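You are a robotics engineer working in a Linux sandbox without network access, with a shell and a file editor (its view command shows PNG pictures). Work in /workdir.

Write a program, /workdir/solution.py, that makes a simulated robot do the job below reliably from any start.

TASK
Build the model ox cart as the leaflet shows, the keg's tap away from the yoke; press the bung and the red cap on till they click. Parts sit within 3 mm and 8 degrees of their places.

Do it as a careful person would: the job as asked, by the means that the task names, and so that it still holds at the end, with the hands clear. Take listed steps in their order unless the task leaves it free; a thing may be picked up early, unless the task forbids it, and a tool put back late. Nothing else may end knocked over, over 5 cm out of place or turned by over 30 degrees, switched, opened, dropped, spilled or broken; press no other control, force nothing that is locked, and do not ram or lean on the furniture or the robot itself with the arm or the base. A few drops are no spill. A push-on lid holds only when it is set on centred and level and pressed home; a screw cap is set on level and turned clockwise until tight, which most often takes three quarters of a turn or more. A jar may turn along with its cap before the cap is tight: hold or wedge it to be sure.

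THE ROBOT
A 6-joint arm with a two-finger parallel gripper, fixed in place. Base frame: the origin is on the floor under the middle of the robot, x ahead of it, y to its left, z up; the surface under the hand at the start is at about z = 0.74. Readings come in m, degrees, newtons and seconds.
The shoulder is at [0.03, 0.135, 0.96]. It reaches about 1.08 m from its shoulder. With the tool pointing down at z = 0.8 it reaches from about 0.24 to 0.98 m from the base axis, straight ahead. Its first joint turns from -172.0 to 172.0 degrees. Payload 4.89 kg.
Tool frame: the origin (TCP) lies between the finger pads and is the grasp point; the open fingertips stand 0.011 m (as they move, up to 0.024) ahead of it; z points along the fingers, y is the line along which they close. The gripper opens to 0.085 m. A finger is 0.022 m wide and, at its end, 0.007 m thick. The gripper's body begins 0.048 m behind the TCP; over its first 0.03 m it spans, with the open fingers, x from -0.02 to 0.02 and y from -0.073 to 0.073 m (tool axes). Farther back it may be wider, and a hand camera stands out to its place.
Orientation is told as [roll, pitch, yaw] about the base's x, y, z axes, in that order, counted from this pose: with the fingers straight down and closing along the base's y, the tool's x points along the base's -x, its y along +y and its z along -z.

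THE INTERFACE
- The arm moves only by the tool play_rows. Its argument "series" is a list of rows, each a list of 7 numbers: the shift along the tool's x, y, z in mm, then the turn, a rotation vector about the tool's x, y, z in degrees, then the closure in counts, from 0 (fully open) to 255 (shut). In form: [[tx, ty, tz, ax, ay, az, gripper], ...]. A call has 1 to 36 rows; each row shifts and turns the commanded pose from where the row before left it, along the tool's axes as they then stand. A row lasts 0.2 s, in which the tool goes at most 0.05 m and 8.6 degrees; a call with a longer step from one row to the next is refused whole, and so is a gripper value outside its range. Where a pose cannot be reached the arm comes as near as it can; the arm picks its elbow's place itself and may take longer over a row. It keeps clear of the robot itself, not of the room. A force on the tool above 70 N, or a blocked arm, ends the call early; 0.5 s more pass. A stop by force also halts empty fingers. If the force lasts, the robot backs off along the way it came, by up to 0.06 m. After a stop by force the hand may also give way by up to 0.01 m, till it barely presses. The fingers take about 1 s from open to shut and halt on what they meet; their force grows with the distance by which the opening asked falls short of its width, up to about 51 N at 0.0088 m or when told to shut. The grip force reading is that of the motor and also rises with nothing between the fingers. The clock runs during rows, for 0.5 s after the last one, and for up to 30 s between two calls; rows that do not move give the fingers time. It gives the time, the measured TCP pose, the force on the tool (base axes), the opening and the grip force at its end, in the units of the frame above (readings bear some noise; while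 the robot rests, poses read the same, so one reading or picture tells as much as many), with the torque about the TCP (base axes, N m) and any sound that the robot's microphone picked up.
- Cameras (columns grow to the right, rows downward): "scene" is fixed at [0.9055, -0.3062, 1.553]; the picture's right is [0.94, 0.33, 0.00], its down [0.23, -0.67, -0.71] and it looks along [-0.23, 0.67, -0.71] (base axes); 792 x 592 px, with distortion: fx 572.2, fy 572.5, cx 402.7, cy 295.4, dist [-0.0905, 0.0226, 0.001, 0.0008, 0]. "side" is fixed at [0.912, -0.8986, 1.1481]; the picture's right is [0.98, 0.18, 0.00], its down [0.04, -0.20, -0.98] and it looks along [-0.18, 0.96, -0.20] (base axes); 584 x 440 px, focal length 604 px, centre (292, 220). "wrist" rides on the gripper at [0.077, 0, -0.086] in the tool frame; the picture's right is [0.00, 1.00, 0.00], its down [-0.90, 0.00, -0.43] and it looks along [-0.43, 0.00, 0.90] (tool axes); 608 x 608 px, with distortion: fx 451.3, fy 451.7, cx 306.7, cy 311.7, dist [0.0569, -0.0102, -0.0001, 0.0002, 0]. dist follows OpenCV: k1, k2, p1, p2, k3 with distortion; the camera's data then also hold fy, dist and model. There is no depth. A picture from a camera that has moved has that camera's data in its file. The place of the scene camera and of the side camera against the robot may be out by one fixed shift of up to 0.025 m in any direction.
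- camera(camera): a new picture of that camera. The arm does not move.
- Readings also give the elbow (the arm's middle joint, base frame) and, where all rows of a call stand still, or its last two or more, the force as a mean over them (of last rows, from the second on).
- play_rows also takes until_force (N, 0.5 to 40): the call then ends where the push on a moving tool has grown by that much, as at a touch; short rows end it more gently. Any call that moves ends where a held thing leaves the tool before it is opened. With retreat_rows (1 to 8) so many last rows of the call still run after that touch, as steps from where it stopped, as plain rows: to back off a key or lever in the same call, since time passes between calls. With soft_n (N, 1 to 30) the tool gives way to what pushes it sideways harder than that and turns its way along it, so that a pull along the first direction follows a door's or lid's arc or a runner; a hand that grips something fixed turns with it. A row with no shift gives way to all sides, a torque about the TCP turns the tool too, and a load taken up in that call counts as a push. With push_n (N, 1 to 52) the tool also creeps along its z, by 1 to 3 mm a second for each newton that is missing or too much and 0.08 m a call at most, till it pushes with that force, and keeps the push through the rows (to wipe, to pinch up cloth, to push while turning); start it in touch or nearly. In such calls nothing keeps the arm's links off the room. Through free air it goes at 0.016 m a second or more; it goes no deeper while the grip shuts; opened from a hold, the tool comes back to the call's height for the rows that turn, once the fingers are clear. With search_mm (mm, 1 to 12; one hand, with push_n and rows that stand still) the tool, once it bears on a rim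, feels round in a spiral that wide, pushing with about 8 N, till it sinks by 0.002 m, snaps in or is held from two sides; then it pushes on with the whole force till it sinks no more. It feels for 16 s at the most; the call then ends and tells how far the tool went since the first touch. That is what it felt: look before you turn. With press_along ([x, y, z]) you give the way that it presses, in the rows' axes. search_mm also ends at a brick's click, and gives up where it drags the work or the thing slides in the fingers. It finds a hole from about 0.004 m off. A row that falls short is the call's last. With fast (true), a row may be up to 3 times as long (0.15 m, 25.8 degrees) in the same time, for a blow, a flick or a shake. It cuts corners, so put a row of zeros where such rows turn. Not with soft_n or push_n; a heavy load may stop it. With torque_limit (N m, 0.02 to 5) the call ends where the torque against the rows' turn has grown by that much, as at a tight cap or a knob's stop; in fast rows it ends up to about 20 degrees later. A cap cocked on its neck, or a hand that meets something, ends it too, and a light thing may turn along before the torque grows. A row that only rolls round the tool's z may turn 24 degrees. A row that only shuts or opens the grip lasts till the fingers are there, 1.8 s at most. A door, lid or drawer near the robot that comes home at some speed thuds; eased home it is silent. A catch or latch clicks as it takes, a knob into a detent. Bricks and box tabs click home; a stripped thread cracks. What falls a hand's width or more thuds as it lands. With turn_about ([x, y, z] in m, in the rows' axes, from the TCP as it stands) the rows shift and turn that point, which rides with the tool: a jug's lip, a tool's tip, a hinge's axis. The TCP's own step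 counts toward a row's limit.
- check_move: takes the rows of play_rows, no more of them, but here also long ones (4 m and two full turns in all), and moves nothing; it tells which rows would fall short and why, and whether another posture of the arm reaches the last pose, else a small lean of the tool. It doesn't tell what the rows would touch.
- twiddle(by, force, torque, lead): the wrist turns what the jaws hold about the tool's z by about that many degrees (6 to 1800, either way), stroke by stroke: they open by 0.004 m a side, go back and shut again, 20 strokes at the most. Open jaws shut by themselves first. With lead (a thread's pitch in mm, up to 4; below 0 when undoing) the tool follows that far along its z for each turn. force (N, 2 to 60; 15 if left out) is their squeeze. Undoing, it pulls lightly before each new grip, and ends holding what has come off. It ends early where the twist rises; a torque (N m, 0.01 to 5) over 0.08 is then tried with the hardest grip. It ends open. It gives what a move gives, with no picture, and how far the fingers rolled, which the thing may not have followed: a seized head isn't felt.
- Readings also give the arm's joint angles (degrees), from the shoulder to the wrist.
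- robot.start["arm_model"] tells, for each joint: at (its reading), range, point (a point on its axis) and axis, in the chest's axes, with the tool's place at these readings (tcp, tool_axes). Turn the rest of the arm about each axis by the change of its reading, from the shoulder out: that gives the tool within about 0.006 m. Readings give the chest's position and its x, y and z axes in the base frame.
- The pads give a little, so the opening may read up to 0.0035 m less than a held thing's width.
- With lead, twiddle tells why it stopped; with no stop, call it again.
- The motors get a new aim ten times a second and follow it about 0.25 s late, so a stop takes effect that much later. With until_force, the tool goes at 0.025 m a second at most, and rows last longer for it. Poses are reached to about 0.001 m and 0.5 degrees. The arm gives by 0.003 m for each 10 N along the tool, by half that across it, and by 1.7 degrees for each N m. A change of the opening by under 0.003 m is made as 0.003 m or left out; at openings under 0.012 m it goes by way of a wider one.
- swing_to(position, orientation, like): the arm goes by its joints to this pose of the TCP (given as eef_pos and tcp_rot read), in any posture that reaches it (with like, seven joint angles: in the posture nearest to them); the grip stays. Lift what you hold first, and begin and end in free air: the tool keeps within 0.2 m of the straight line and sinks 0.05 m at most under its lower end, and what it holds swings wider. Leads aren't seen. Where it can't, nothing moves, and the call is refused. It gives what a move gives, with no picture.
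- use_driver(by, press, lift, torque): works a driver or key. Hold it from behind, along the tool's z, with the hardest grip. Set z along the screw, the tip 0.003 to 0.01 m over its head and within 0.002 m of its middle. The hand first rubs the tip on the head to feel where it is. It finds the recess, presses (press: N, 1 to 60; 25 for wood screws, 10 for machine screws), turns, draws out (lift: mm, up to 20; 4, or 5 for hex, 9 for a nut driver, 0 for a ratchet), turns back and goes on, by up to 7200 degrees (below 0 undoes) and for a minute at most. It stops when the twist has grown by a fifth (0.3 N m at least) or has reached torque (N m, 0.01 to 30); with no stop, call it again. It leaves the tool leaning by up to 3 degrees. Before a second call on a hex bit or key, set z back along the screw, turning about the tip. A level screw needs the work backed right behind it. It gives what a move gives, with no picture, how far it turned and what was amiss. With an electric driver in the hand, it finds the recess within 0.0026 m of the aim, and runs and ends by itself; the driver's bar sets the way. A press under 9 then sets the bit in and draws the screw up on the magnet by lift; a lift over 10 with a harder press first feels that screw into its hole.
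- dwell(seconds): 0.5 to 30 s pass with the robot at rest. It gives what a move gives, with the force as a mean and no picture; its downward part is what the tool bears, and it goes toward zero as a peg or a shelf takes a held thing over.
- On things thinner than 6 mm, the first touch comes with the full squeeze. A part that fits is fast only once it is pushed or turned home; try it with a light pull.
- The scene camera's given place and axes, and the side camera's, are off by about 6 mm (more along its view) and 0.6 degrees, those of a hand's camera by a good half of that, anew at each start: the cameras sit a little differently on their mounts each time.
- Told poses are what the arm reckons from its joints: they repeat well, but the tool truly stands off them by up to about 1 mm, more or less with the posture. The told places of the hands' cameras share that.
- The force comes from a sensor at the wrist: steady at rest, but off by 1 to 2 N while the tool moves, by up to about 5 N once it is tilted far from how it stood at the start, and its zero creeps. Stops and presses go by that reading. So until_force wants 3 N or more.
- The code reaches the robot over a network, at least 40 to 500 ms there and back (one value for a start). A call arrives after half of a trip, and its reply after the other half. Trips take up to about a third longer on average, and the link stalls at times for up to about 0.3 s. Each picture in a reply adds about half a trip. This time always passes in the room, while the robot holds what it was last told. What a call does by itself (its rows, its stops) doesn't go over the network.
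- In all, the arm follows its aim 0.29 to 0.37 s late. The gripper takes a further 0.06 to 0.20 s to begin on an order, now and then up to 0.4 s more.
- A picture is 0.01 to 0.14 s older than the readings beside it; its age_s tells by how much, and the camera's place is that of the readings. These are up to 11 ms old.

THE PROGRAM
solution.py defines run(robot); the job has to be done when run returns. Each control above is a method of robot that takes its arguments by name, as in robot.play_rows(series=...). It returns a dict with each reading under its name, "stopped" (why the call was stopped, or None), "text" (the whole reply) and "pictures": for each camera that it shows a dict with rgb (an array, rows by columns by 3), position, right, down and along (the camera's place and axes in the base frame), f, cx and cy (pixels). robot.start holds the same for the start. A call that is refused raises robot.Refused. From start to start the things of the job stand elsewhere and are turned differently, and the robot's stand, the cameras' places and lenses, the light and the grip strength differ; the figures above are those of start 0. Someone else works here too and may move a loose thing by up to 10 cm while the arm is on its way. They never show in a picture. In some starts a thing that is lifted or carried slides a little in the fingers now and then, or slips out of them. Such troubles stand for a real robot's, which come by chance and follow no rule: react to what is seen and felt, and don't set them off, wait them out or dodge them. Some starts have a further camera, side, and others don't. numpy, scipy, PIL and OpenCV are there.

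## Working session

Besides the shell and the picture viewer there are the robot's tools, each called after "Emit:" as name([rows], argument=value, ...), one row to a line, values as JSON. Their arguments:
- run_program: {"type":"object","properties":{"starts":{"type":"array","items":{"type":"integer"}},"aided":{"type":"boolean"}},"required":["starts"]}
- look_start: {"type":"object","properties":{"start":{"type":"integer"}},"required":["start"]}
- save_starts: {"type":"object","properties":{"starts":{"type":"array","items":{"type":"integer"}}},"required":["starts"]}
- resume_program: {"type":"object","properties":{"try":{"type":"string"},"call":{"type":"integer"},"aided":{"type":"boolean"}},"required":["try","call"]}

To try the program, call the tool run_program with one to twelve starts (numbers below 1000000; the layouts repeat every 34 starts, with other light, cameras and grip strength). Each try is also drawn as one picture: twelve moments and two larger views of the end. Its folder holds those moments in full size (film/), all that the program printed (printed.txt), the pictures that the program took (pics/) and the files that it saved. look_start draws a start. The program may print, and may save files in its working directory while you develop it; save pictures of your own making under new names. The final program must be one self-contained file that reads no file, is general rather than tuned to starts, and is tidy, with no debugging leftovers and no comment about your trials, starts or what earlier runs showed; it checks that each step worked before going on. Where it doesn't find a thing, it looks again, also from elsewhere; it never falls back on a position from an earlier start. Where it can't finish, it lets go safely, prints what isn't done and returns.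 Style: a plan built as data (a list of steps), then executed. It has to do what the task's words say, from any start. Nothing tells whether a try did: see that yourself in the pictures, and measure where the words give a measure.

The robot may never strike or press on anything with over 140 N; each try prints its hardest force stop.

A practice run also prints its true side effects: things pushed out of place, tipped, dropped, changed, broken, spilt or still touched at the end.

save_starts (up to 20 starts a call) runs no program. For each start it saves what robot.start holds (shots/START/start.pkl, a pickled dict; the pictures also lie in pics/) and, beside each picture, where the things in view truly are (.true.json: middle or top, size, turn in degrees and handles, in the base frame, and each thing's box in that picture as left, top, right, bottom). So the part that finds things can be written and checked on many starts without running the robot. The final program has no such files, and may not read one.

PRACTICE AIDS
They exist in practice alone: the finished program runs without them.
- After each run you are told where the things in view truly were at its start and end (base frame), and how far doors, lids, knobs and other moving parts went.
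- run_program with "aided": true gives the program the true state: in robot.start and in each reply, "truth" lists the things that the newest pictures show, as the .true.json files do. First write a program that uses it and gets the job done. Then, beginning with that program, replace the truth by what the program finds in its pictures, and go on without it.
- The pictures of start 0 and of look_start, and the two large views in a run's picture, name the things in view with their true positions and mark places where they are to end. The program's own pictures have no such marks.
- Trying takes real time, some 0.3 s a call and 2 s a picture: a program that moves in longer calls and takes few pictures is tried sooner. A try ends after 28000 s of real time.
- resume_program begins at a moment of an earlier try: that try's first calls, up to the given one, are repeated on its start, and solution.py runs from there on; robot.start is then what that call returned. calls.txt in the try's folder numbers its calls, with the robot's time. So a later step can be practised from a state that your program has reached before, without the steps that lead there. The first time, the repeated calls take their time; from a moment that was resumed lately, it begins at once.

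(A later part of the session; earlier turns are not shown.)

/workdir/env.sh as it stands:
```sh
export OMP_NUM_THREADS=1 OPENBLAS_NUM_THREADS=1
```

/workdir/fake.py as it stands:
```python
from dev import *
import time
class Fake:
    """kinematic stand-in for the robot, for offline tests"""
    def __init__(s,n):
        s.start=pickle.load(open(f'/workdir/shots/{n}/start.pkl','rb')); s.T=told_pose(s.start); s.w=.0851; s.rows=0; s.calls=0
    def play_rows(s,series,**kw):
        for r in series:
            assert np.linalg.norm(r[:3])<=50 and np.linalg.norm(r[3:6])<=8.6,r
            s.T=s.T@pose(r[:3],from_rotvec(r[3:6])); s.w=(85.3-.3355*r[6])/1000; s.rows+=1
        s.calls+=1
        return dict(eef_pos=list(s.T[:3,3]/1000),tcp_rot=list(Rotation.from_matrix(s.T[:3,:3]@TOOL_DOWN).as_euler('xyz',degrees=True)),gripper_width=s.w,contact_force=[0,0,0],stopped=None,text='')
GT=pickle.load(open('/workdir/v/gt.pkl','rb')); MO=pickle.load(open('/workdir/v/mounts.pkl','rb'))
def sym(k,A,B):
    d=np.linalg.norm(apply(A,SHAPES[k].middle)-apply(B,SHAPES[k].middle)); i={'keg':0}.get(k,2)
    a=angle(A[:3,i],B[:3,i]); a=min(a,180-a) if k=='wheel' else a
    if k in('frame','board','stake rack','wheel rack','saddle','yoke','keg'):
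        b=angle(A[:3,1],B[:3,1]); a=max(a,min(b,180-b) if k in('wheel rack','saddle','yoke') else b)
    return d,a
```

```bash
cd /workdir; grep -v "feel 40\|feel 15" runs/010_start12/log.txt | sed -n '14,150p' | sed 's/array(//g' | cut -c1-190
```

```text
[36 p17 89s] survey [ 77.07   2.2  -86.7 ] [ 0.6   0.91 -0.15 -0.03 -0.01  0.12] [('frame', [562.0, 456.0]), ('board', [739.0, 178.0]), ('stake rack', [349.0, 670.0]), ('wheel rack', [266.0,
[37 p17 105s] take wheel [287.55 579.76 805.61] cost 0.3 tilt 0 0 ((0, 44, 0), [0., 0., 1.]), 12) open 23 23
[40 p18 112s]   refit wheel True 0.82 [ 0.02 -0.13 -0.28  0.31 -0.17 -0.16]
[42 p18 115s]   feel 8 False before [ 0.6   0.34 -0.2 ] after [ 0.46  0.58 -0.59  0.15 -0.15 -0.11] [0.3 0.  1.3]
[44 p18 121s]   held 12.2 [ 0.1  0.2 -1.7] [-0.03 -0.   -0.59  0.   -0.03  0.  ]
[46 p19 128s]   refit frame True 0.62 [-0.37 -0.17  0.12 -0.02  0.01 -0.03]
[46 p19 128s]   sight 0.96 1 [ 0.74  0.22  0.35 -0.56  0.66 -0.11]
[48 p19 140s]   feel 9 False before [ 0.13  0.21 -0.3 ] after [ 0.01 -1.13 -0.31  0.08 -0.19  0.06] [ 2.7 -0.5  2.5]
[51 p20 145s]   sits wheel True 0.85 [ 0.22 -0.31 -0.35] [-0.27  0.06 -0.  ]
[51 p20 145s] take wheel [243.69 517.69 805.61] cost 0.3 tilt 0 0 ((0, 44, 0), [0., 0., 1.]), 12) open 23 23
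[53 p21 148s]   refit wheel True 0.86 [ 0.63  1.02 -0.08  0.13  0.05 -0.13]
[55 p21 151s]   feel 8 False before [0.21 0.09 0.5 ] after [ 0.4  -0.27  0.32  0.04  0.07  0.25] [0.  0.2 0.2]
[57 p21 156s]   held 12.2 [ 0.1  1.  -2. ] [-0.37  0.    0.42 -0.    0.09 -0.  ]
[59 p22 160s]   refit frame True 0.67 [ 0.16 -0.35  0.02 -0.01 -0.02 -0.17]
[59 p22 160s]   sight 0.93 1 [ 1.04  0.19 -0.03 -0.55  0.76  0.05]
[61 p22 171s]   feel 9 False before [0.27 0.36 0.  ] after [-0.48 -0.02  0.8  -0.35  0.22  0.07] [-4.4 -4.5  1.2]
[64 p23 176s]   sits wheel True 0.73 [-0.67  0.14 -1.07] [ 0.46  0.02 -0.  ]
[69 p25 184s]   spot pin 2 0.94 [ 0.1  -0.13  0.52 -0.12 -0.22 -0.32]
[69 p25 185s] take pin [453.1  278.67 746.67] cost 9.3 tilt 60 30 ((0, 0, 9.5), [0., 1., 0.]), 13) open 24 24
[71 p26 189s]   refit pin True 0.91 [ 0.19 -0.25 -0.29  0.04 -0.    0.04]
[74 p26 193s]   feel 8 False before [-0.11 -0.16  0.35] after [ 0.44 -0.13  0.5   0.27 -0.19 -0.04] [ 0.5 -0.5  0.2]
[76 p26 197s]   held 12.8 [ 0.9 -0.1 -0.8] [-0.2   0.    0.64 -0.    0.02 -0.  ]
[78 p27 204s]   refit frame True 0.79 [-0.58 -0.   -0.59 -0.05 -0.01  0.05]
[78 p27 204s]   sight 0.8 1 [ 0.97  0.12 -1.31  0.12 -0.89 -0.06]
[80 p27 210s]   feel 9 False before [-0.28  0.39 -0.32] after [ 0.39  1.47  3.34 -0.07 -0.54  0.09] [2.8 1.8 6.8]
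[83 p28 214s]   sits pin True 0.87 [ 0.28  0.33 -0.15] [-4.31  0.95  0.  ]
[88 p30 223s]   spot pin 2 0.88 [-0.13 -0.14 -0.16 -0.06 -0.01 -0.7 ]
[88 p30 225s] take pin [416.26 826.01 746.8 ] cost 0.2 tilt 0 0 ((0, 0, 9.5), [0., 1., 0.]), 13) open 24 24
[90 p31 231s]   refit pin True 0.93 [-0.1  -0.31 -0.08  0.17 -0.3  -0.01]
[93 p31 235s]   feel 8 False before [-0.1   0.11 -0.21] after [ 0.15 -0.04 -0.4   0.2  -0.02  0.17] [0.1 0.4 0.8]
[95 p31 239s]   held 12.8 [-0.4  0.5 -0.8] [-0.33 -0.    0.02  0.   -0.12 -0.  ]
[98 p32 251s]   sight 0.94 1 [ 0.1  -0.01 -0.35  0.01 -0.01 -0.11]
[100 p32 255s]   feel 9 False before [ 0.32  0.19 -0.87] after [ 0.65  0.38  2.36  0.09 -0.14 -0.  ] [-1.  -0.7  8.8]
[107 p34 266s]   spot pin 2 0.91 [ 0.37  0.48 -0.43 -0.03 -0.03 -0.21]
[107 p34 266s] take pin [351.06 400.89 746.37] cost 8.6 tilt 60 30 ((0, 0, 9.5), [0., 1., 0.]), 13) open 24 24
[109 p35 272s]   refit pin True 0.9 [ 0.11 -0.23 -0.25 -0.09 -0.08 -0.1 ]
[112 p35 276s]   feel 8 False before [-0.25  0.34 -0.01] after [ 0.44 -0.61  0.59  0.19 -0.06  0.09] [ 0.4 -0.3  0.1]
[114 p35 279s]   held 12.5 [ 0.6  0.3 -1.2] [-0.27 -0.    0.99 -0.   -0.09 -0.  ]
[116 p36 286s]   refit frame True 0.82 [ 1.99  1.84  0.4   0.14 -0.1  -0.22]
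[116 p36 286s]   sight 0.82 1 [ 1.08  0.07 -1.25 -0.3  -0.32  0.18]
[118 p36 291s]   feel 9 True before [ 0.05 -0.32  0.09] after [-0.69 -1.01  5.23 -0.15  0.19 -0.1 ] [-0.9  0.2  0. ]
[120 p37 293s]   refit frame True 0.78 [-0.07  0.14 -0.    0.1  -0.05  0.08]
[120 p37 293s]   sight 0.83 1 [ 1.44  0.12  0.89 -0.24  1.77  0.16]
[122 p37 296s]   feel 9 True before [-0.19 -0.04  0.4 ] after [-0.46 -0.27 25.28  0.11  0.05 -0.01] [-1.2  0.2 -0.3]
[124 p38 298s]   refit frame True 0.86 [ 0.01  0.09  0.1   0.02 -0.05 -0.05]
[124 p38 298s]   sight 0.89 1 [-0.36 -0.25  0.44  0.16 -0.24 -0.1 ]
[126 p38 304s]   feel 9 True before [ 0.29 -0.11  0.23] after [-0.49 -1.07  3.23  0.14 -0.03 -0.01] [-0.2  0.6  0.8]
[129 p39 307s]   sits pin True 0.83 [0.36 0.76 0.89] [-4.91 -2.17  0.  ]
[134 p41 316s]   spot saddle 2 0.85 [ 0.06  0.27  0.89  0.27 -0.   -0.14]
[134 p41 316s] take saddle [652.75 112.75 758.71] cost 2.2 tilt 15 0 ((0, 0, 6), [1., 0., 0.]), 14) open 25 25
[136 p42 321s]   refit saddle True 0.83 [ 0.   -0.04 -0.21  0.16  0.21  0.04]
[139 p42 325s]   feel 8 False before [-0.05  0.04  0.12] after [-0.38  0.45 -0.44  0.25 -0.05  0.08] [0.  0.5 0.1]
[141 p42 328s]   held 14.1 [ 0.3  0.6 -0.9] [-0.35  0.   -0.34 -0.    0.08 -0.  ]
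[143 p43 333s]   refit frame True 0.9 [-1.14 -0.44  0.   -0.09  0.04  0.21]
[143 p43 333s]   sight 0.97 1 [ 0.02 -0.02  0.24  0.57 -0.43 -0.01]
[145 p43 337s]   feel 9 False before [0.   0.38 0.01] after [-0.15  0.21  2.02 -0.07 -0.11  0.07] [-0.3  0.6  4.3]
[148 p44 341s]   sits saddle True 0.86 [ 0.15 -0.34  0.15] [ 0.83 -0.18  0.2 ]
[153 p46 350s]   spot saddle 2 0.75 [ -0.28   0.11  -0.21  -0.41  -0.41 179.84]
[153 p46 351s] take saddle [915.62 168.39 756.01] cost 1.8 tilt 0 0 ((0, 0, 6), [1., 0., 0.]), 14) open 25 25
[155 p47 354s]   refit saddle True 0.87 [ 0.37 -0.26 -0.13 -0.02  0.13  0.05]
[158 p47 357s]   feel 8 False before [ 0.54 -0.13 -0.36] after [ 0.46 -0.11 -0.71 -0.02 -0.02  0.09] [-0.2  0.6  0.5]
[160 p47 361s]   held 14.1 [-0.2  0.4 -0.5] [ 0.41  0.   -0.61 -0.    0.03 -0.  ]
[162 p48 366s]   refit frame True 0.87 [-0.06  0.   -0.04  0.02  0.1  -0.01]
[162 p48 366s]   sight 0.99 1 [-0.5   0.   -0.12 -0.3  -0.07 -0.06]
[164 p48 371s]   feel 9 False before [ 0.7   0.09 -0.81] after [ 0.38 -0.04  1.84 -0.1   0.06  0.22] [-1.4 -0.1  7.5]
[167 p49 375s]   sits saddle True 0.87 [-0.23 -0.38  0.23] [0.94 0.03 0.08]
[175 p52 392s]   spot keg 3 0.91 [-0.11 -0.08  1.09 -0.15 -0.23 -0.16]
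[175 p52 394s] take keg [669.19 238.43 787.22] cost 0.0 tilt 0 0 ((0, 0, 0), [0., 1., 0.]), 57) open 68 68
[177 p53 401s]   refit keg True 0.88 [ 0.28  0.03 -0.04  0.01  0.08  0.03]
[180 p53 405s]   feel 8 False before [-0.09  0.3  -0.09] after [ 0.62  0.48 -0.43  0.14  0.12 -0.24] [-0.3  0.3  0.5]
[182 p53 409s]   held 57.0 [-0.5  0.8 -1.6] [ 0.71  0.   -0.13 -0.   -0.01  0.  ]
[184 p54 416s]   refit frame True 0.9 [ 0.24 -0.63 -0.1  -0.1  -0.06 -0.02]
[184 p54 416s]   sight 0.9 1 [ 0.98  0.04 -0.12  0.26  0.03 -0.22]
[186 p54 420s]   feel 9 False before [-0.25 -0.11  0.16] after [-0.21  0.32  3.43  0.01  0.1   0.01] [-0.5 -0.4  5.7]
[189 p55 425s]   sits keg True 0.86 [-0.37 -0.46  0.5 ] [-0.23  0.11  0.01]
[194 p57 434s]   spot bung 2 0.91 [-0.17 -0.1   1.13  0.03  0.11 -0.49]
[194 p57 436s] take bung [742.02  12.9  749.17] cost 8.3 tilt 53 37 ((0, 0, 13.5), [0., 1., 0.]), 18) open 29 29
[196 p58 442s]   refit bung True 0.94 [-0.02 -0.41 -0.09 -0.27  0.08  0.13]
[199 p58 446s]   feel 8 False before [ 0.13 -0.1  -0.12] after [-0.01  0.15  0.73 -0.29  0.   -0.07] [-0.3  0.5 -0.9]
[201 p58 449s]   held 17.3 [-0.6  0.6 -1.6] [-0.57  0.    0.43 -0.    0.26 -0.  ]
[204 p59 459s]   refit keg True 0.87 [-0.08  0.26  0.31 -0.14  0.1   0.05]
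[204 p59 459s]   sight 0.87 1 [ 1.47 -0.01  1.17 -0.08 -0.04  0.07]
[206 p59 463s]   feel 9 True before [-0.32 -0.27  0.04] after [-0.29 -0.34  8.85  0.26 -0.37  0.17] [-0.5  0.8  1.3]
[208 p60 465s]   refit keg True 0.89 [ 0.84  0.64 -0.06  0.07 -0.   -0.15]
[208 p60 465s]   sight 0.83 1 [-0.14 -0.06  0.18  0.17 -0.09 -0.16]
[210 p60 470s]   feel 9 True before [ 0.36 -0.06 -0.73] after [ 0.08 -0.16  9.34  0.3  -0.13 -0.16] [-0.4  0.   1.7]
[212 p61 472s]   refit keg True 0.77 [ 0.23  0.02  0.29 -0.06 -0.01  0.5 ]
[212 p61 472s]   sight 0.85 1 [ 0.48  0.02 -0.37 -0.08  2.65  0.04]
[214 p61 477s]   feel 9 True before [-0.07  0.07 -0.72] after [ 0.05  0.04  8.97 -0.05 -0.01 -0.03] [-0.2  0.2  0.7]
[215 p61 479s] PRINT fit bung: the bung does not go in
[218 p62 487s]   sight 0.99 1 [ 0.09  0.   -0.03  0.07  0.1  -0.08]
[220 p62 491s]   feel 9 False before [-0.2  -0.01 -0.2 ] after [-0.29 -0.01  2.51  0.04 -0.24 -0.05] [-0.8  1.4  4.2]
[227 p64 502s]   spot bung 2 0.97 [-0.87  0.87 -0.23  0.29  0.06 -0.26]
[227 p64 503s] take bung [740.93  13.76 749.49] cost 8.4 tilt 53 37 ((0, 0, 13.5), [0., 1., 0.]), 18) open 29 29
[229 p65 508s]   refit bung True 0.93 [-0.29 -0.63 -0.19 -0.1  -0.    0.04]
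[232 p65 512s]   feel 8 False before [0.32 0.25 0.31] after [ 0.66  0.15 -0.85  0.01 -0.14 -0.16] [ 0.1  1.  -1.7]
[234 p65 515s]   held 17.6 [-0.7 -0.2 -1.9] [ 0.24  0.   -0.7  -0.   -0.07 -0.  ]
[237 p66 524s]   refit keg True 0.87 [ 0.84  0.23 -0.08  0.06 -0.06 -0.34]
[237 p66 524s]   sight 0.85 1 [ 0.08  0.39  0.01  0.12 -0.53 -0.04]
[239 p66 530s]   feel 9 True before [ 0.19 -0.31 -0.57] after [ 0.21 -0.43  9.09  0.26 -0.12 -0.1 ] [-0.6  0.5  1.4]
[241 p67 532s]   refit keg True 0.79 [-0.5  -0.92 -0.12 -0.1   0.05  0.05]
[241 p67 532s]   sight 0.84 1 [ 0.16 -0.05 -0.26  0.36  0.67 -0.23]
[243 p67 537s]   feel 9 True before [ 0.21  0.06 -0.79] after [ 0.16  0.34  9.47 -0.34 -0.05  0.28] [-1.  -0.1  1.3]
[245 p68 540s]   refit keg True 0.79 [ 0.37  0.54 -0.28  0.11  0.09  0.04]
[245 p68 540s]   sight 0.86 1 [ 0.18 -0.02 -0.12  0.31  1.5  -0.24]
[247 p68 545s]   feel 9 True before [-0.63 -0.11 -0.4 ] after [-0.52 -0.33  9.42  0.19 -0.37 -0.19] [-0.9 -0.5  2.1]
[248 p68 547s] PRINT fit bung: the bung does not go in
[249 p68 552s]   TEXT stopped in row 23: the held thing left the tool; the commanded pose is now the measured one ['heard: thud'] [-0.2, 1.0, -1.1]
[250 p68 554s]   feel 10 False before [0. 0. 0.] after [-0.6   0.    0.3  -0.18 -0.08  0.  ] [-0.6  0.3 -1.8]
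[256 p70 564s]   spot bung 2 0.87 [ 34.98 -41.02  18.61   0.24   0.11  15.18]
[261 p72 574s]   spot bung 2 0.89 [-0.01 -0.2  -0.02  0.12 -0.17 -0.4 ]
[261 p72 582s] take bung [747.38  98.63 767.53] cost 6.3 tilt 15 0 ((0, 0, 4.5), [0., 0., 1.]), 25) open 36 36
[264 p73 592s]   refit bung True 0.95 [-0.15  0.28 -0.15 -0.1   0.97  0.94]
[267 p73 595s]   feel 8 False before [ 0.41 -0.12  0.22] after [-0.09 -0.19  0.72  0.03  0.03  0.12] [0.4 0.8 0.4]
[269 p73 599s]   held 25.0 [-0.1  0.2 -0.4] [-0.18 -0.   -0.25  0.    0.04 -0.  ]
[271 p74 604s]   sight 0.98 1 [ 1.21  0.13  0.26 -0.4   0.5  -0.76]
[273 p74 609s]   feel 9 False before [-0.01 -1.04  0.26] after [ 0.19 -1.28  2.37  0.22 -0.03 -0.06] [-1.2 -0.7  8.7]
[280 p76 619s]   spot bung 2 0.95 [ -2.55  -3.07  -0.01 -63.05  63.88  -0.9 ]
[280 p76 620s] take bung [347.59 395.68 749.28] cost 8.1 tilt 60 30 ((0, 0, 11), [0., 1., 0.]), 18) open 29 29
[283 p77 627s]   refit bung True 0.93 [ 0.52 -0.34 -0.21  0.08  0.14  0.4 ]
[286 p77 631s]   feel 8 False before [ 0.24 -0.13 -0.25] after [-0.25 -0.08  0.84 -0.16  0.18 -0.16] [ 0.5 -0.1  0. ]
[288 p77 634s]   held 17.9 [ 0.1 -0.7 -0.9] [-0.97  0.    0.39 -0.   -0.41  0.  ]
[290 p78 639s]   refit keg True 0.89 [ 0.28  0.28  0.2   0.1  -0.28 -0.11]
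[290 p78 639s]   sight 0.85 1 [ 0.57 -0.   -0.31  0.08  0.16 -0.02]
[292 p78 644s]   feel 9 True before [ 0.14 -0.11  0.03] after [-0.31 -0.57  9.04 -0.11 -0.14 -0.05] [-1.4  0.4  1.3]
[294 p79 646s]   refit keg True 0.85 [ 0.06 -0.62 -0.09 -0.01  0.06  0.01]
[294 p79 646s]   sight 0.86 1 [ 0.35  0.03 -0.28 -0.05  1.36  0.11]
[296 p79 650s]   feel 9 True before [ 0.29  0.32 -0.27] after [0.03 0.55 9.11 0.13 0.08 0.42] [-0.4  0.2  1.4]
[298 p80 652s]   refit keg True 0.91 [ 0.12  0.22  0.04 -0.02  0.01 -0.09]
[298 p80 652s]   sight 0.84 1 [ 0.22 -0.13 -0.19  0.35  2.36 -0.22]
[300 p80 656s]   feel 9 True before [-0.03  0.28 -0.49] after [ 0.37  0.11  9.29  0.39 -0.3   0.08] [-1.2  0.9  1.4]
[301 p80 658s] PRINT fit bung: the bung does not go in
[303 p81 664s]   sight 0.97 1 [ 0.63 -0.13 -0.56  0.2   4.08 -0.14]
[305 p81 667s]   feel 9 False before [-0.41 -0.29  0.49] after [-0.38 -0.51  2.4   0.21  0.24  0.02] [-0.8 -1.6  8.5]
[313 p83 679s]   spot bung 2 0.95 [  -3.05   -2.29   -0.52  125.26 -129.1    -0.35]
[313 p83 680s] take bung [344.11 392.95 749.27] cost 8.2 tilt 60 30 ((0, 0, 11), [0., 1., 0.]), 18) open 29 29
[316 p84 686s]   refit bung True 0.94 [ 0.28 -0.31 -0.06 -0.19 -0.17 -0.15]
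```

```bash
cd /workdir && cat > lg.sh <<'E'
#!/bin/bash
# lg.sh run from to [grep -v pattern]
f=$(ls -d runs/$(printf %03d ${1%%_*})_start$( [[ $1 == *_* ]] && echo ${1##*_} || echo '*') | head -1)/log.txt
awk -v a=$2 -v b=$3 '{n=substr($1,2)+0; if(n>=a&&n<=b)print}' $f | grep -v "feel 40 False\|feel 15 False\|${4:-zzzz}" | sed 's/array(//g; s/  */ /g; s/\[ /[/g' | cut -c1-${W:-170}
E
chmod +x lg.sh; ./lg.sh 10 340 385; . ./env.sh; S=1.3 BOX="(104,150,504,550)" python rv.py 10 59 60 78 80 91 92
```

```text
[346 p90 736s] spot bung 2 0.94 [1.73 2.64 -0.41 126.23 -128.13 -0.3 ]
[346 p90 737s] take bung [345.93 395.2 749.13] cost 8.2 tilt 60 30 ((0, 0, 11), [0., 1., 0.]), 18) open 29 29
[349 p91 742s] refit bung True 0.94 [0.24 -0.55 0.02 -0.11 -0.11 0.04]
[352 p91 746s] feel 8 False before [0.44 -0.19 0.5 ] after [-0.78 0.64 0.52 -0.19 -0.15 -0.13] [0.3 -0.9 -0.4]
[354 p91 748s] held 17.6 [0.5 -0.9 -1.1] [-0.88 0. -0.5 0. 0.24 0. ]
[356 p92 754s] refit keg True 0.9 [-0.23 0.14 -0.1 0.01 0.03 0.12]
[356 p92 754s] sight 0.84 1 [0.62 0.04 -0.49 -0.15 0.43 0.14]
[358 p92 759s] feel 9 True before [-0.27 0.62 0.12] after [-0.2 0.28 7.86 0.21 -0.47 -0.1 ] [-0.8 -0.1 1.4]
[361 p93 762s] sits bung True 0.39 [-0.07 0.22 5.03] [0.55 -0.45 0. ]
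[364 p93 766s] feel 4 True before [0.16 0.23 -1.07] after [0.03 0.13 14.81 -0.19 0.09 0.09] [-0.1 -0.5 1.3]
[367 p93 776s] TEXT None ['heard: snap'] [-7.0, -5.3, 49.0]
[368 p93 777s] PRINT press bung: the bung did not click
[371 p93 781s] feel 4 True before [0.09 -0.23 0.18] after [0.14 0.04 6.5 -0.11 -0.12 -0.42] [-0.1 -0.4 1.4]
[375 p93 793s] PRINT press bung: the bung did not click
[378 p93 797s] feel 4 True before [0.23 -0.05 -0.14] after [0.33 0.33 6.61 0.1 -0.05 0.09] [-0.1 -0.1 0.6]
[382 p93 808s] PRINT press bung: the bung did not click
[385 p93 812s] feel 4 True before [0.37 0.27 0.53] after [0.53 0.93 6.61 0.03 0.16 0.08] [-0.4 0.2 0.5]
```

View /workdir/v/a.png

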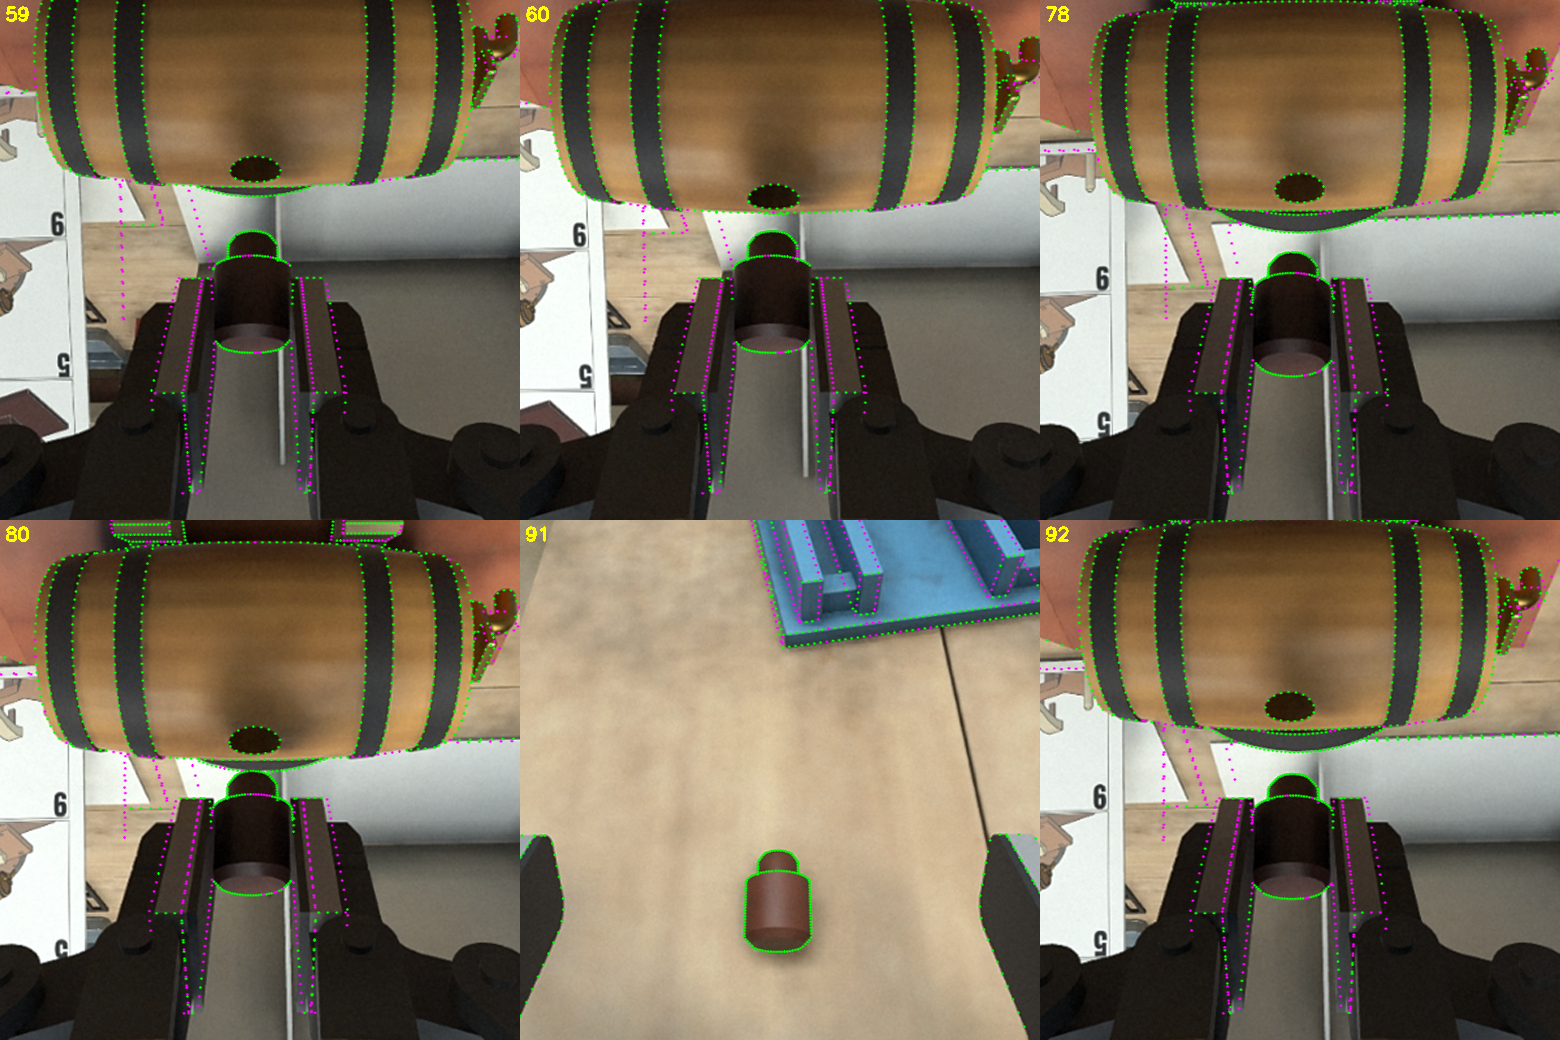

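```bash
cd /workdir && . ./env.sh; S=1.9 BOX="(154,170,454,500)" python rv.py 10 36 37 38 39 27 93
```

```text
(no output)
```

View /workdir/v/a.png

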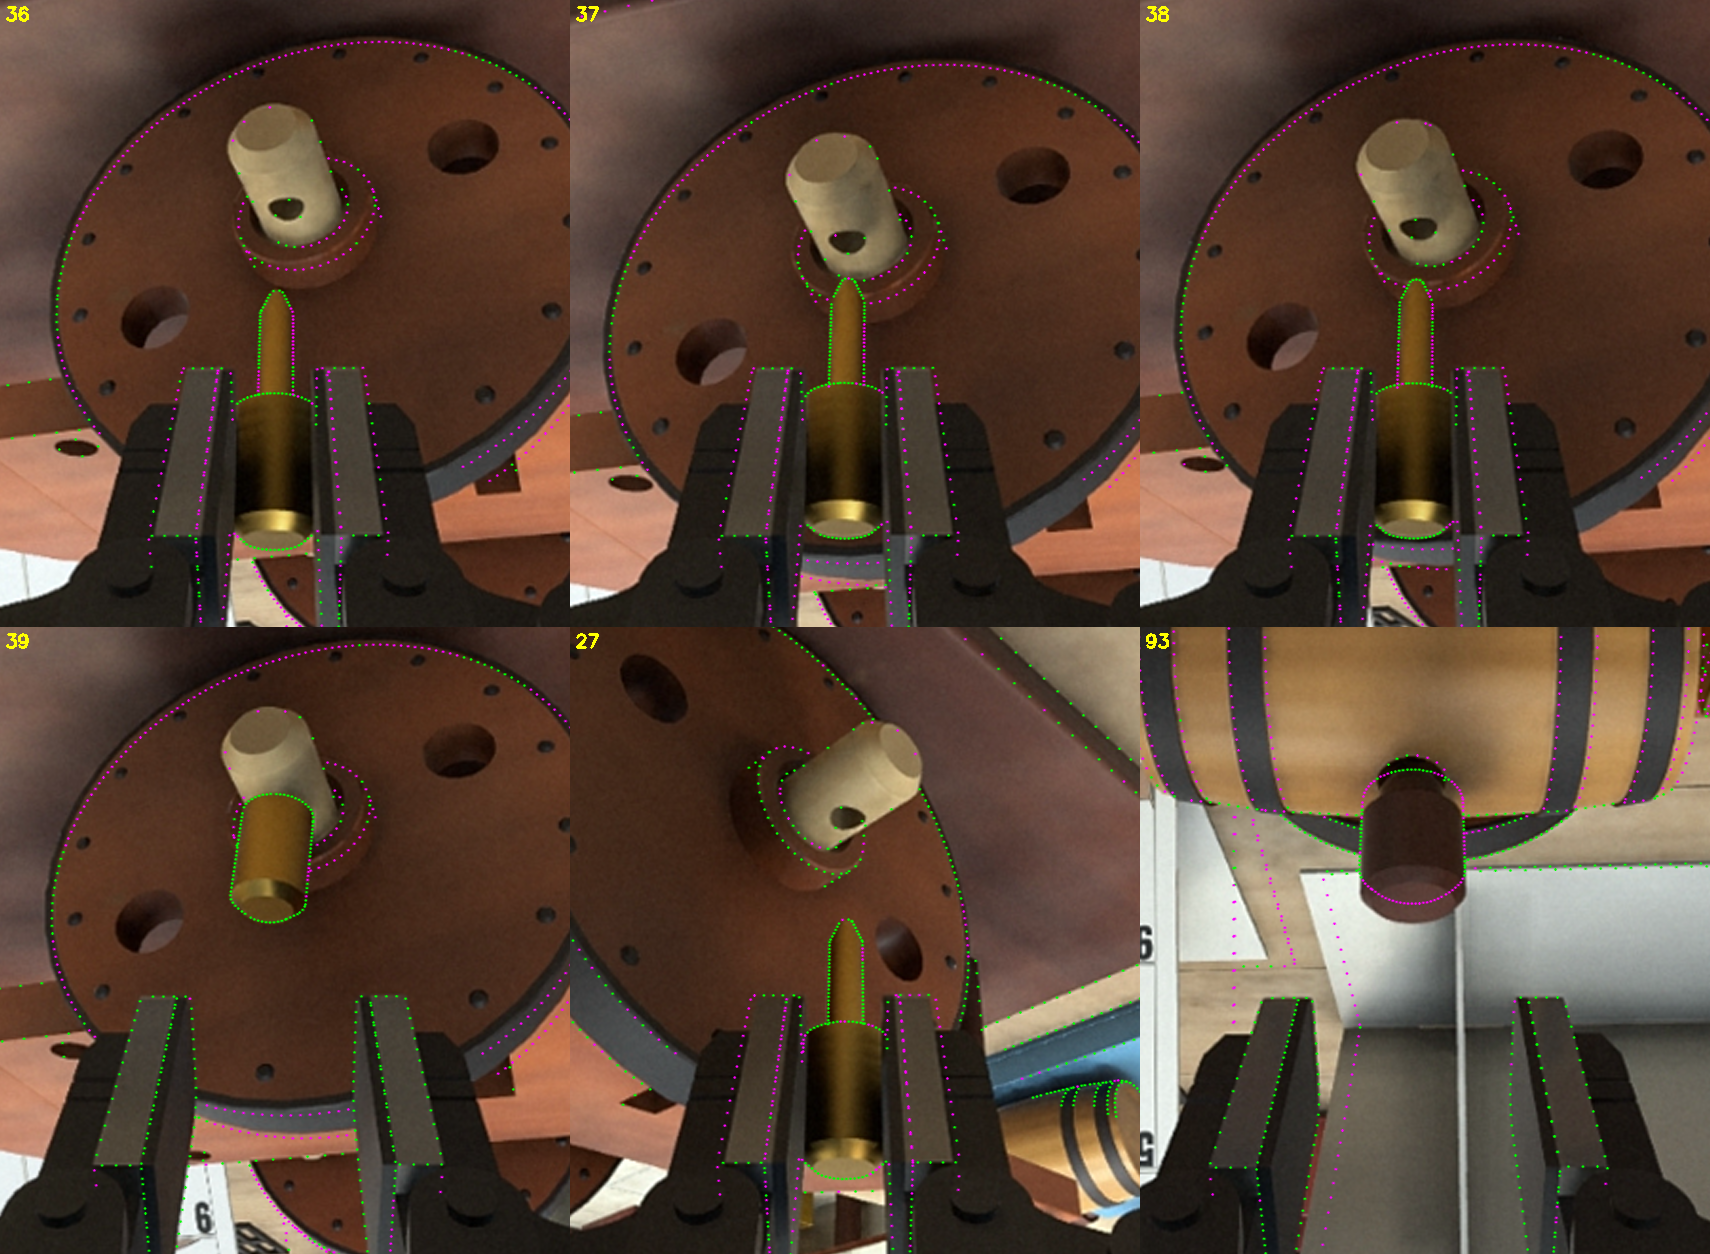

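```bash
cd /workdir && . ./env.sh; S=0.75 C=4 python rv.py 10 10 11 12 13 5 6 7 8
```

```text
(no output)
```

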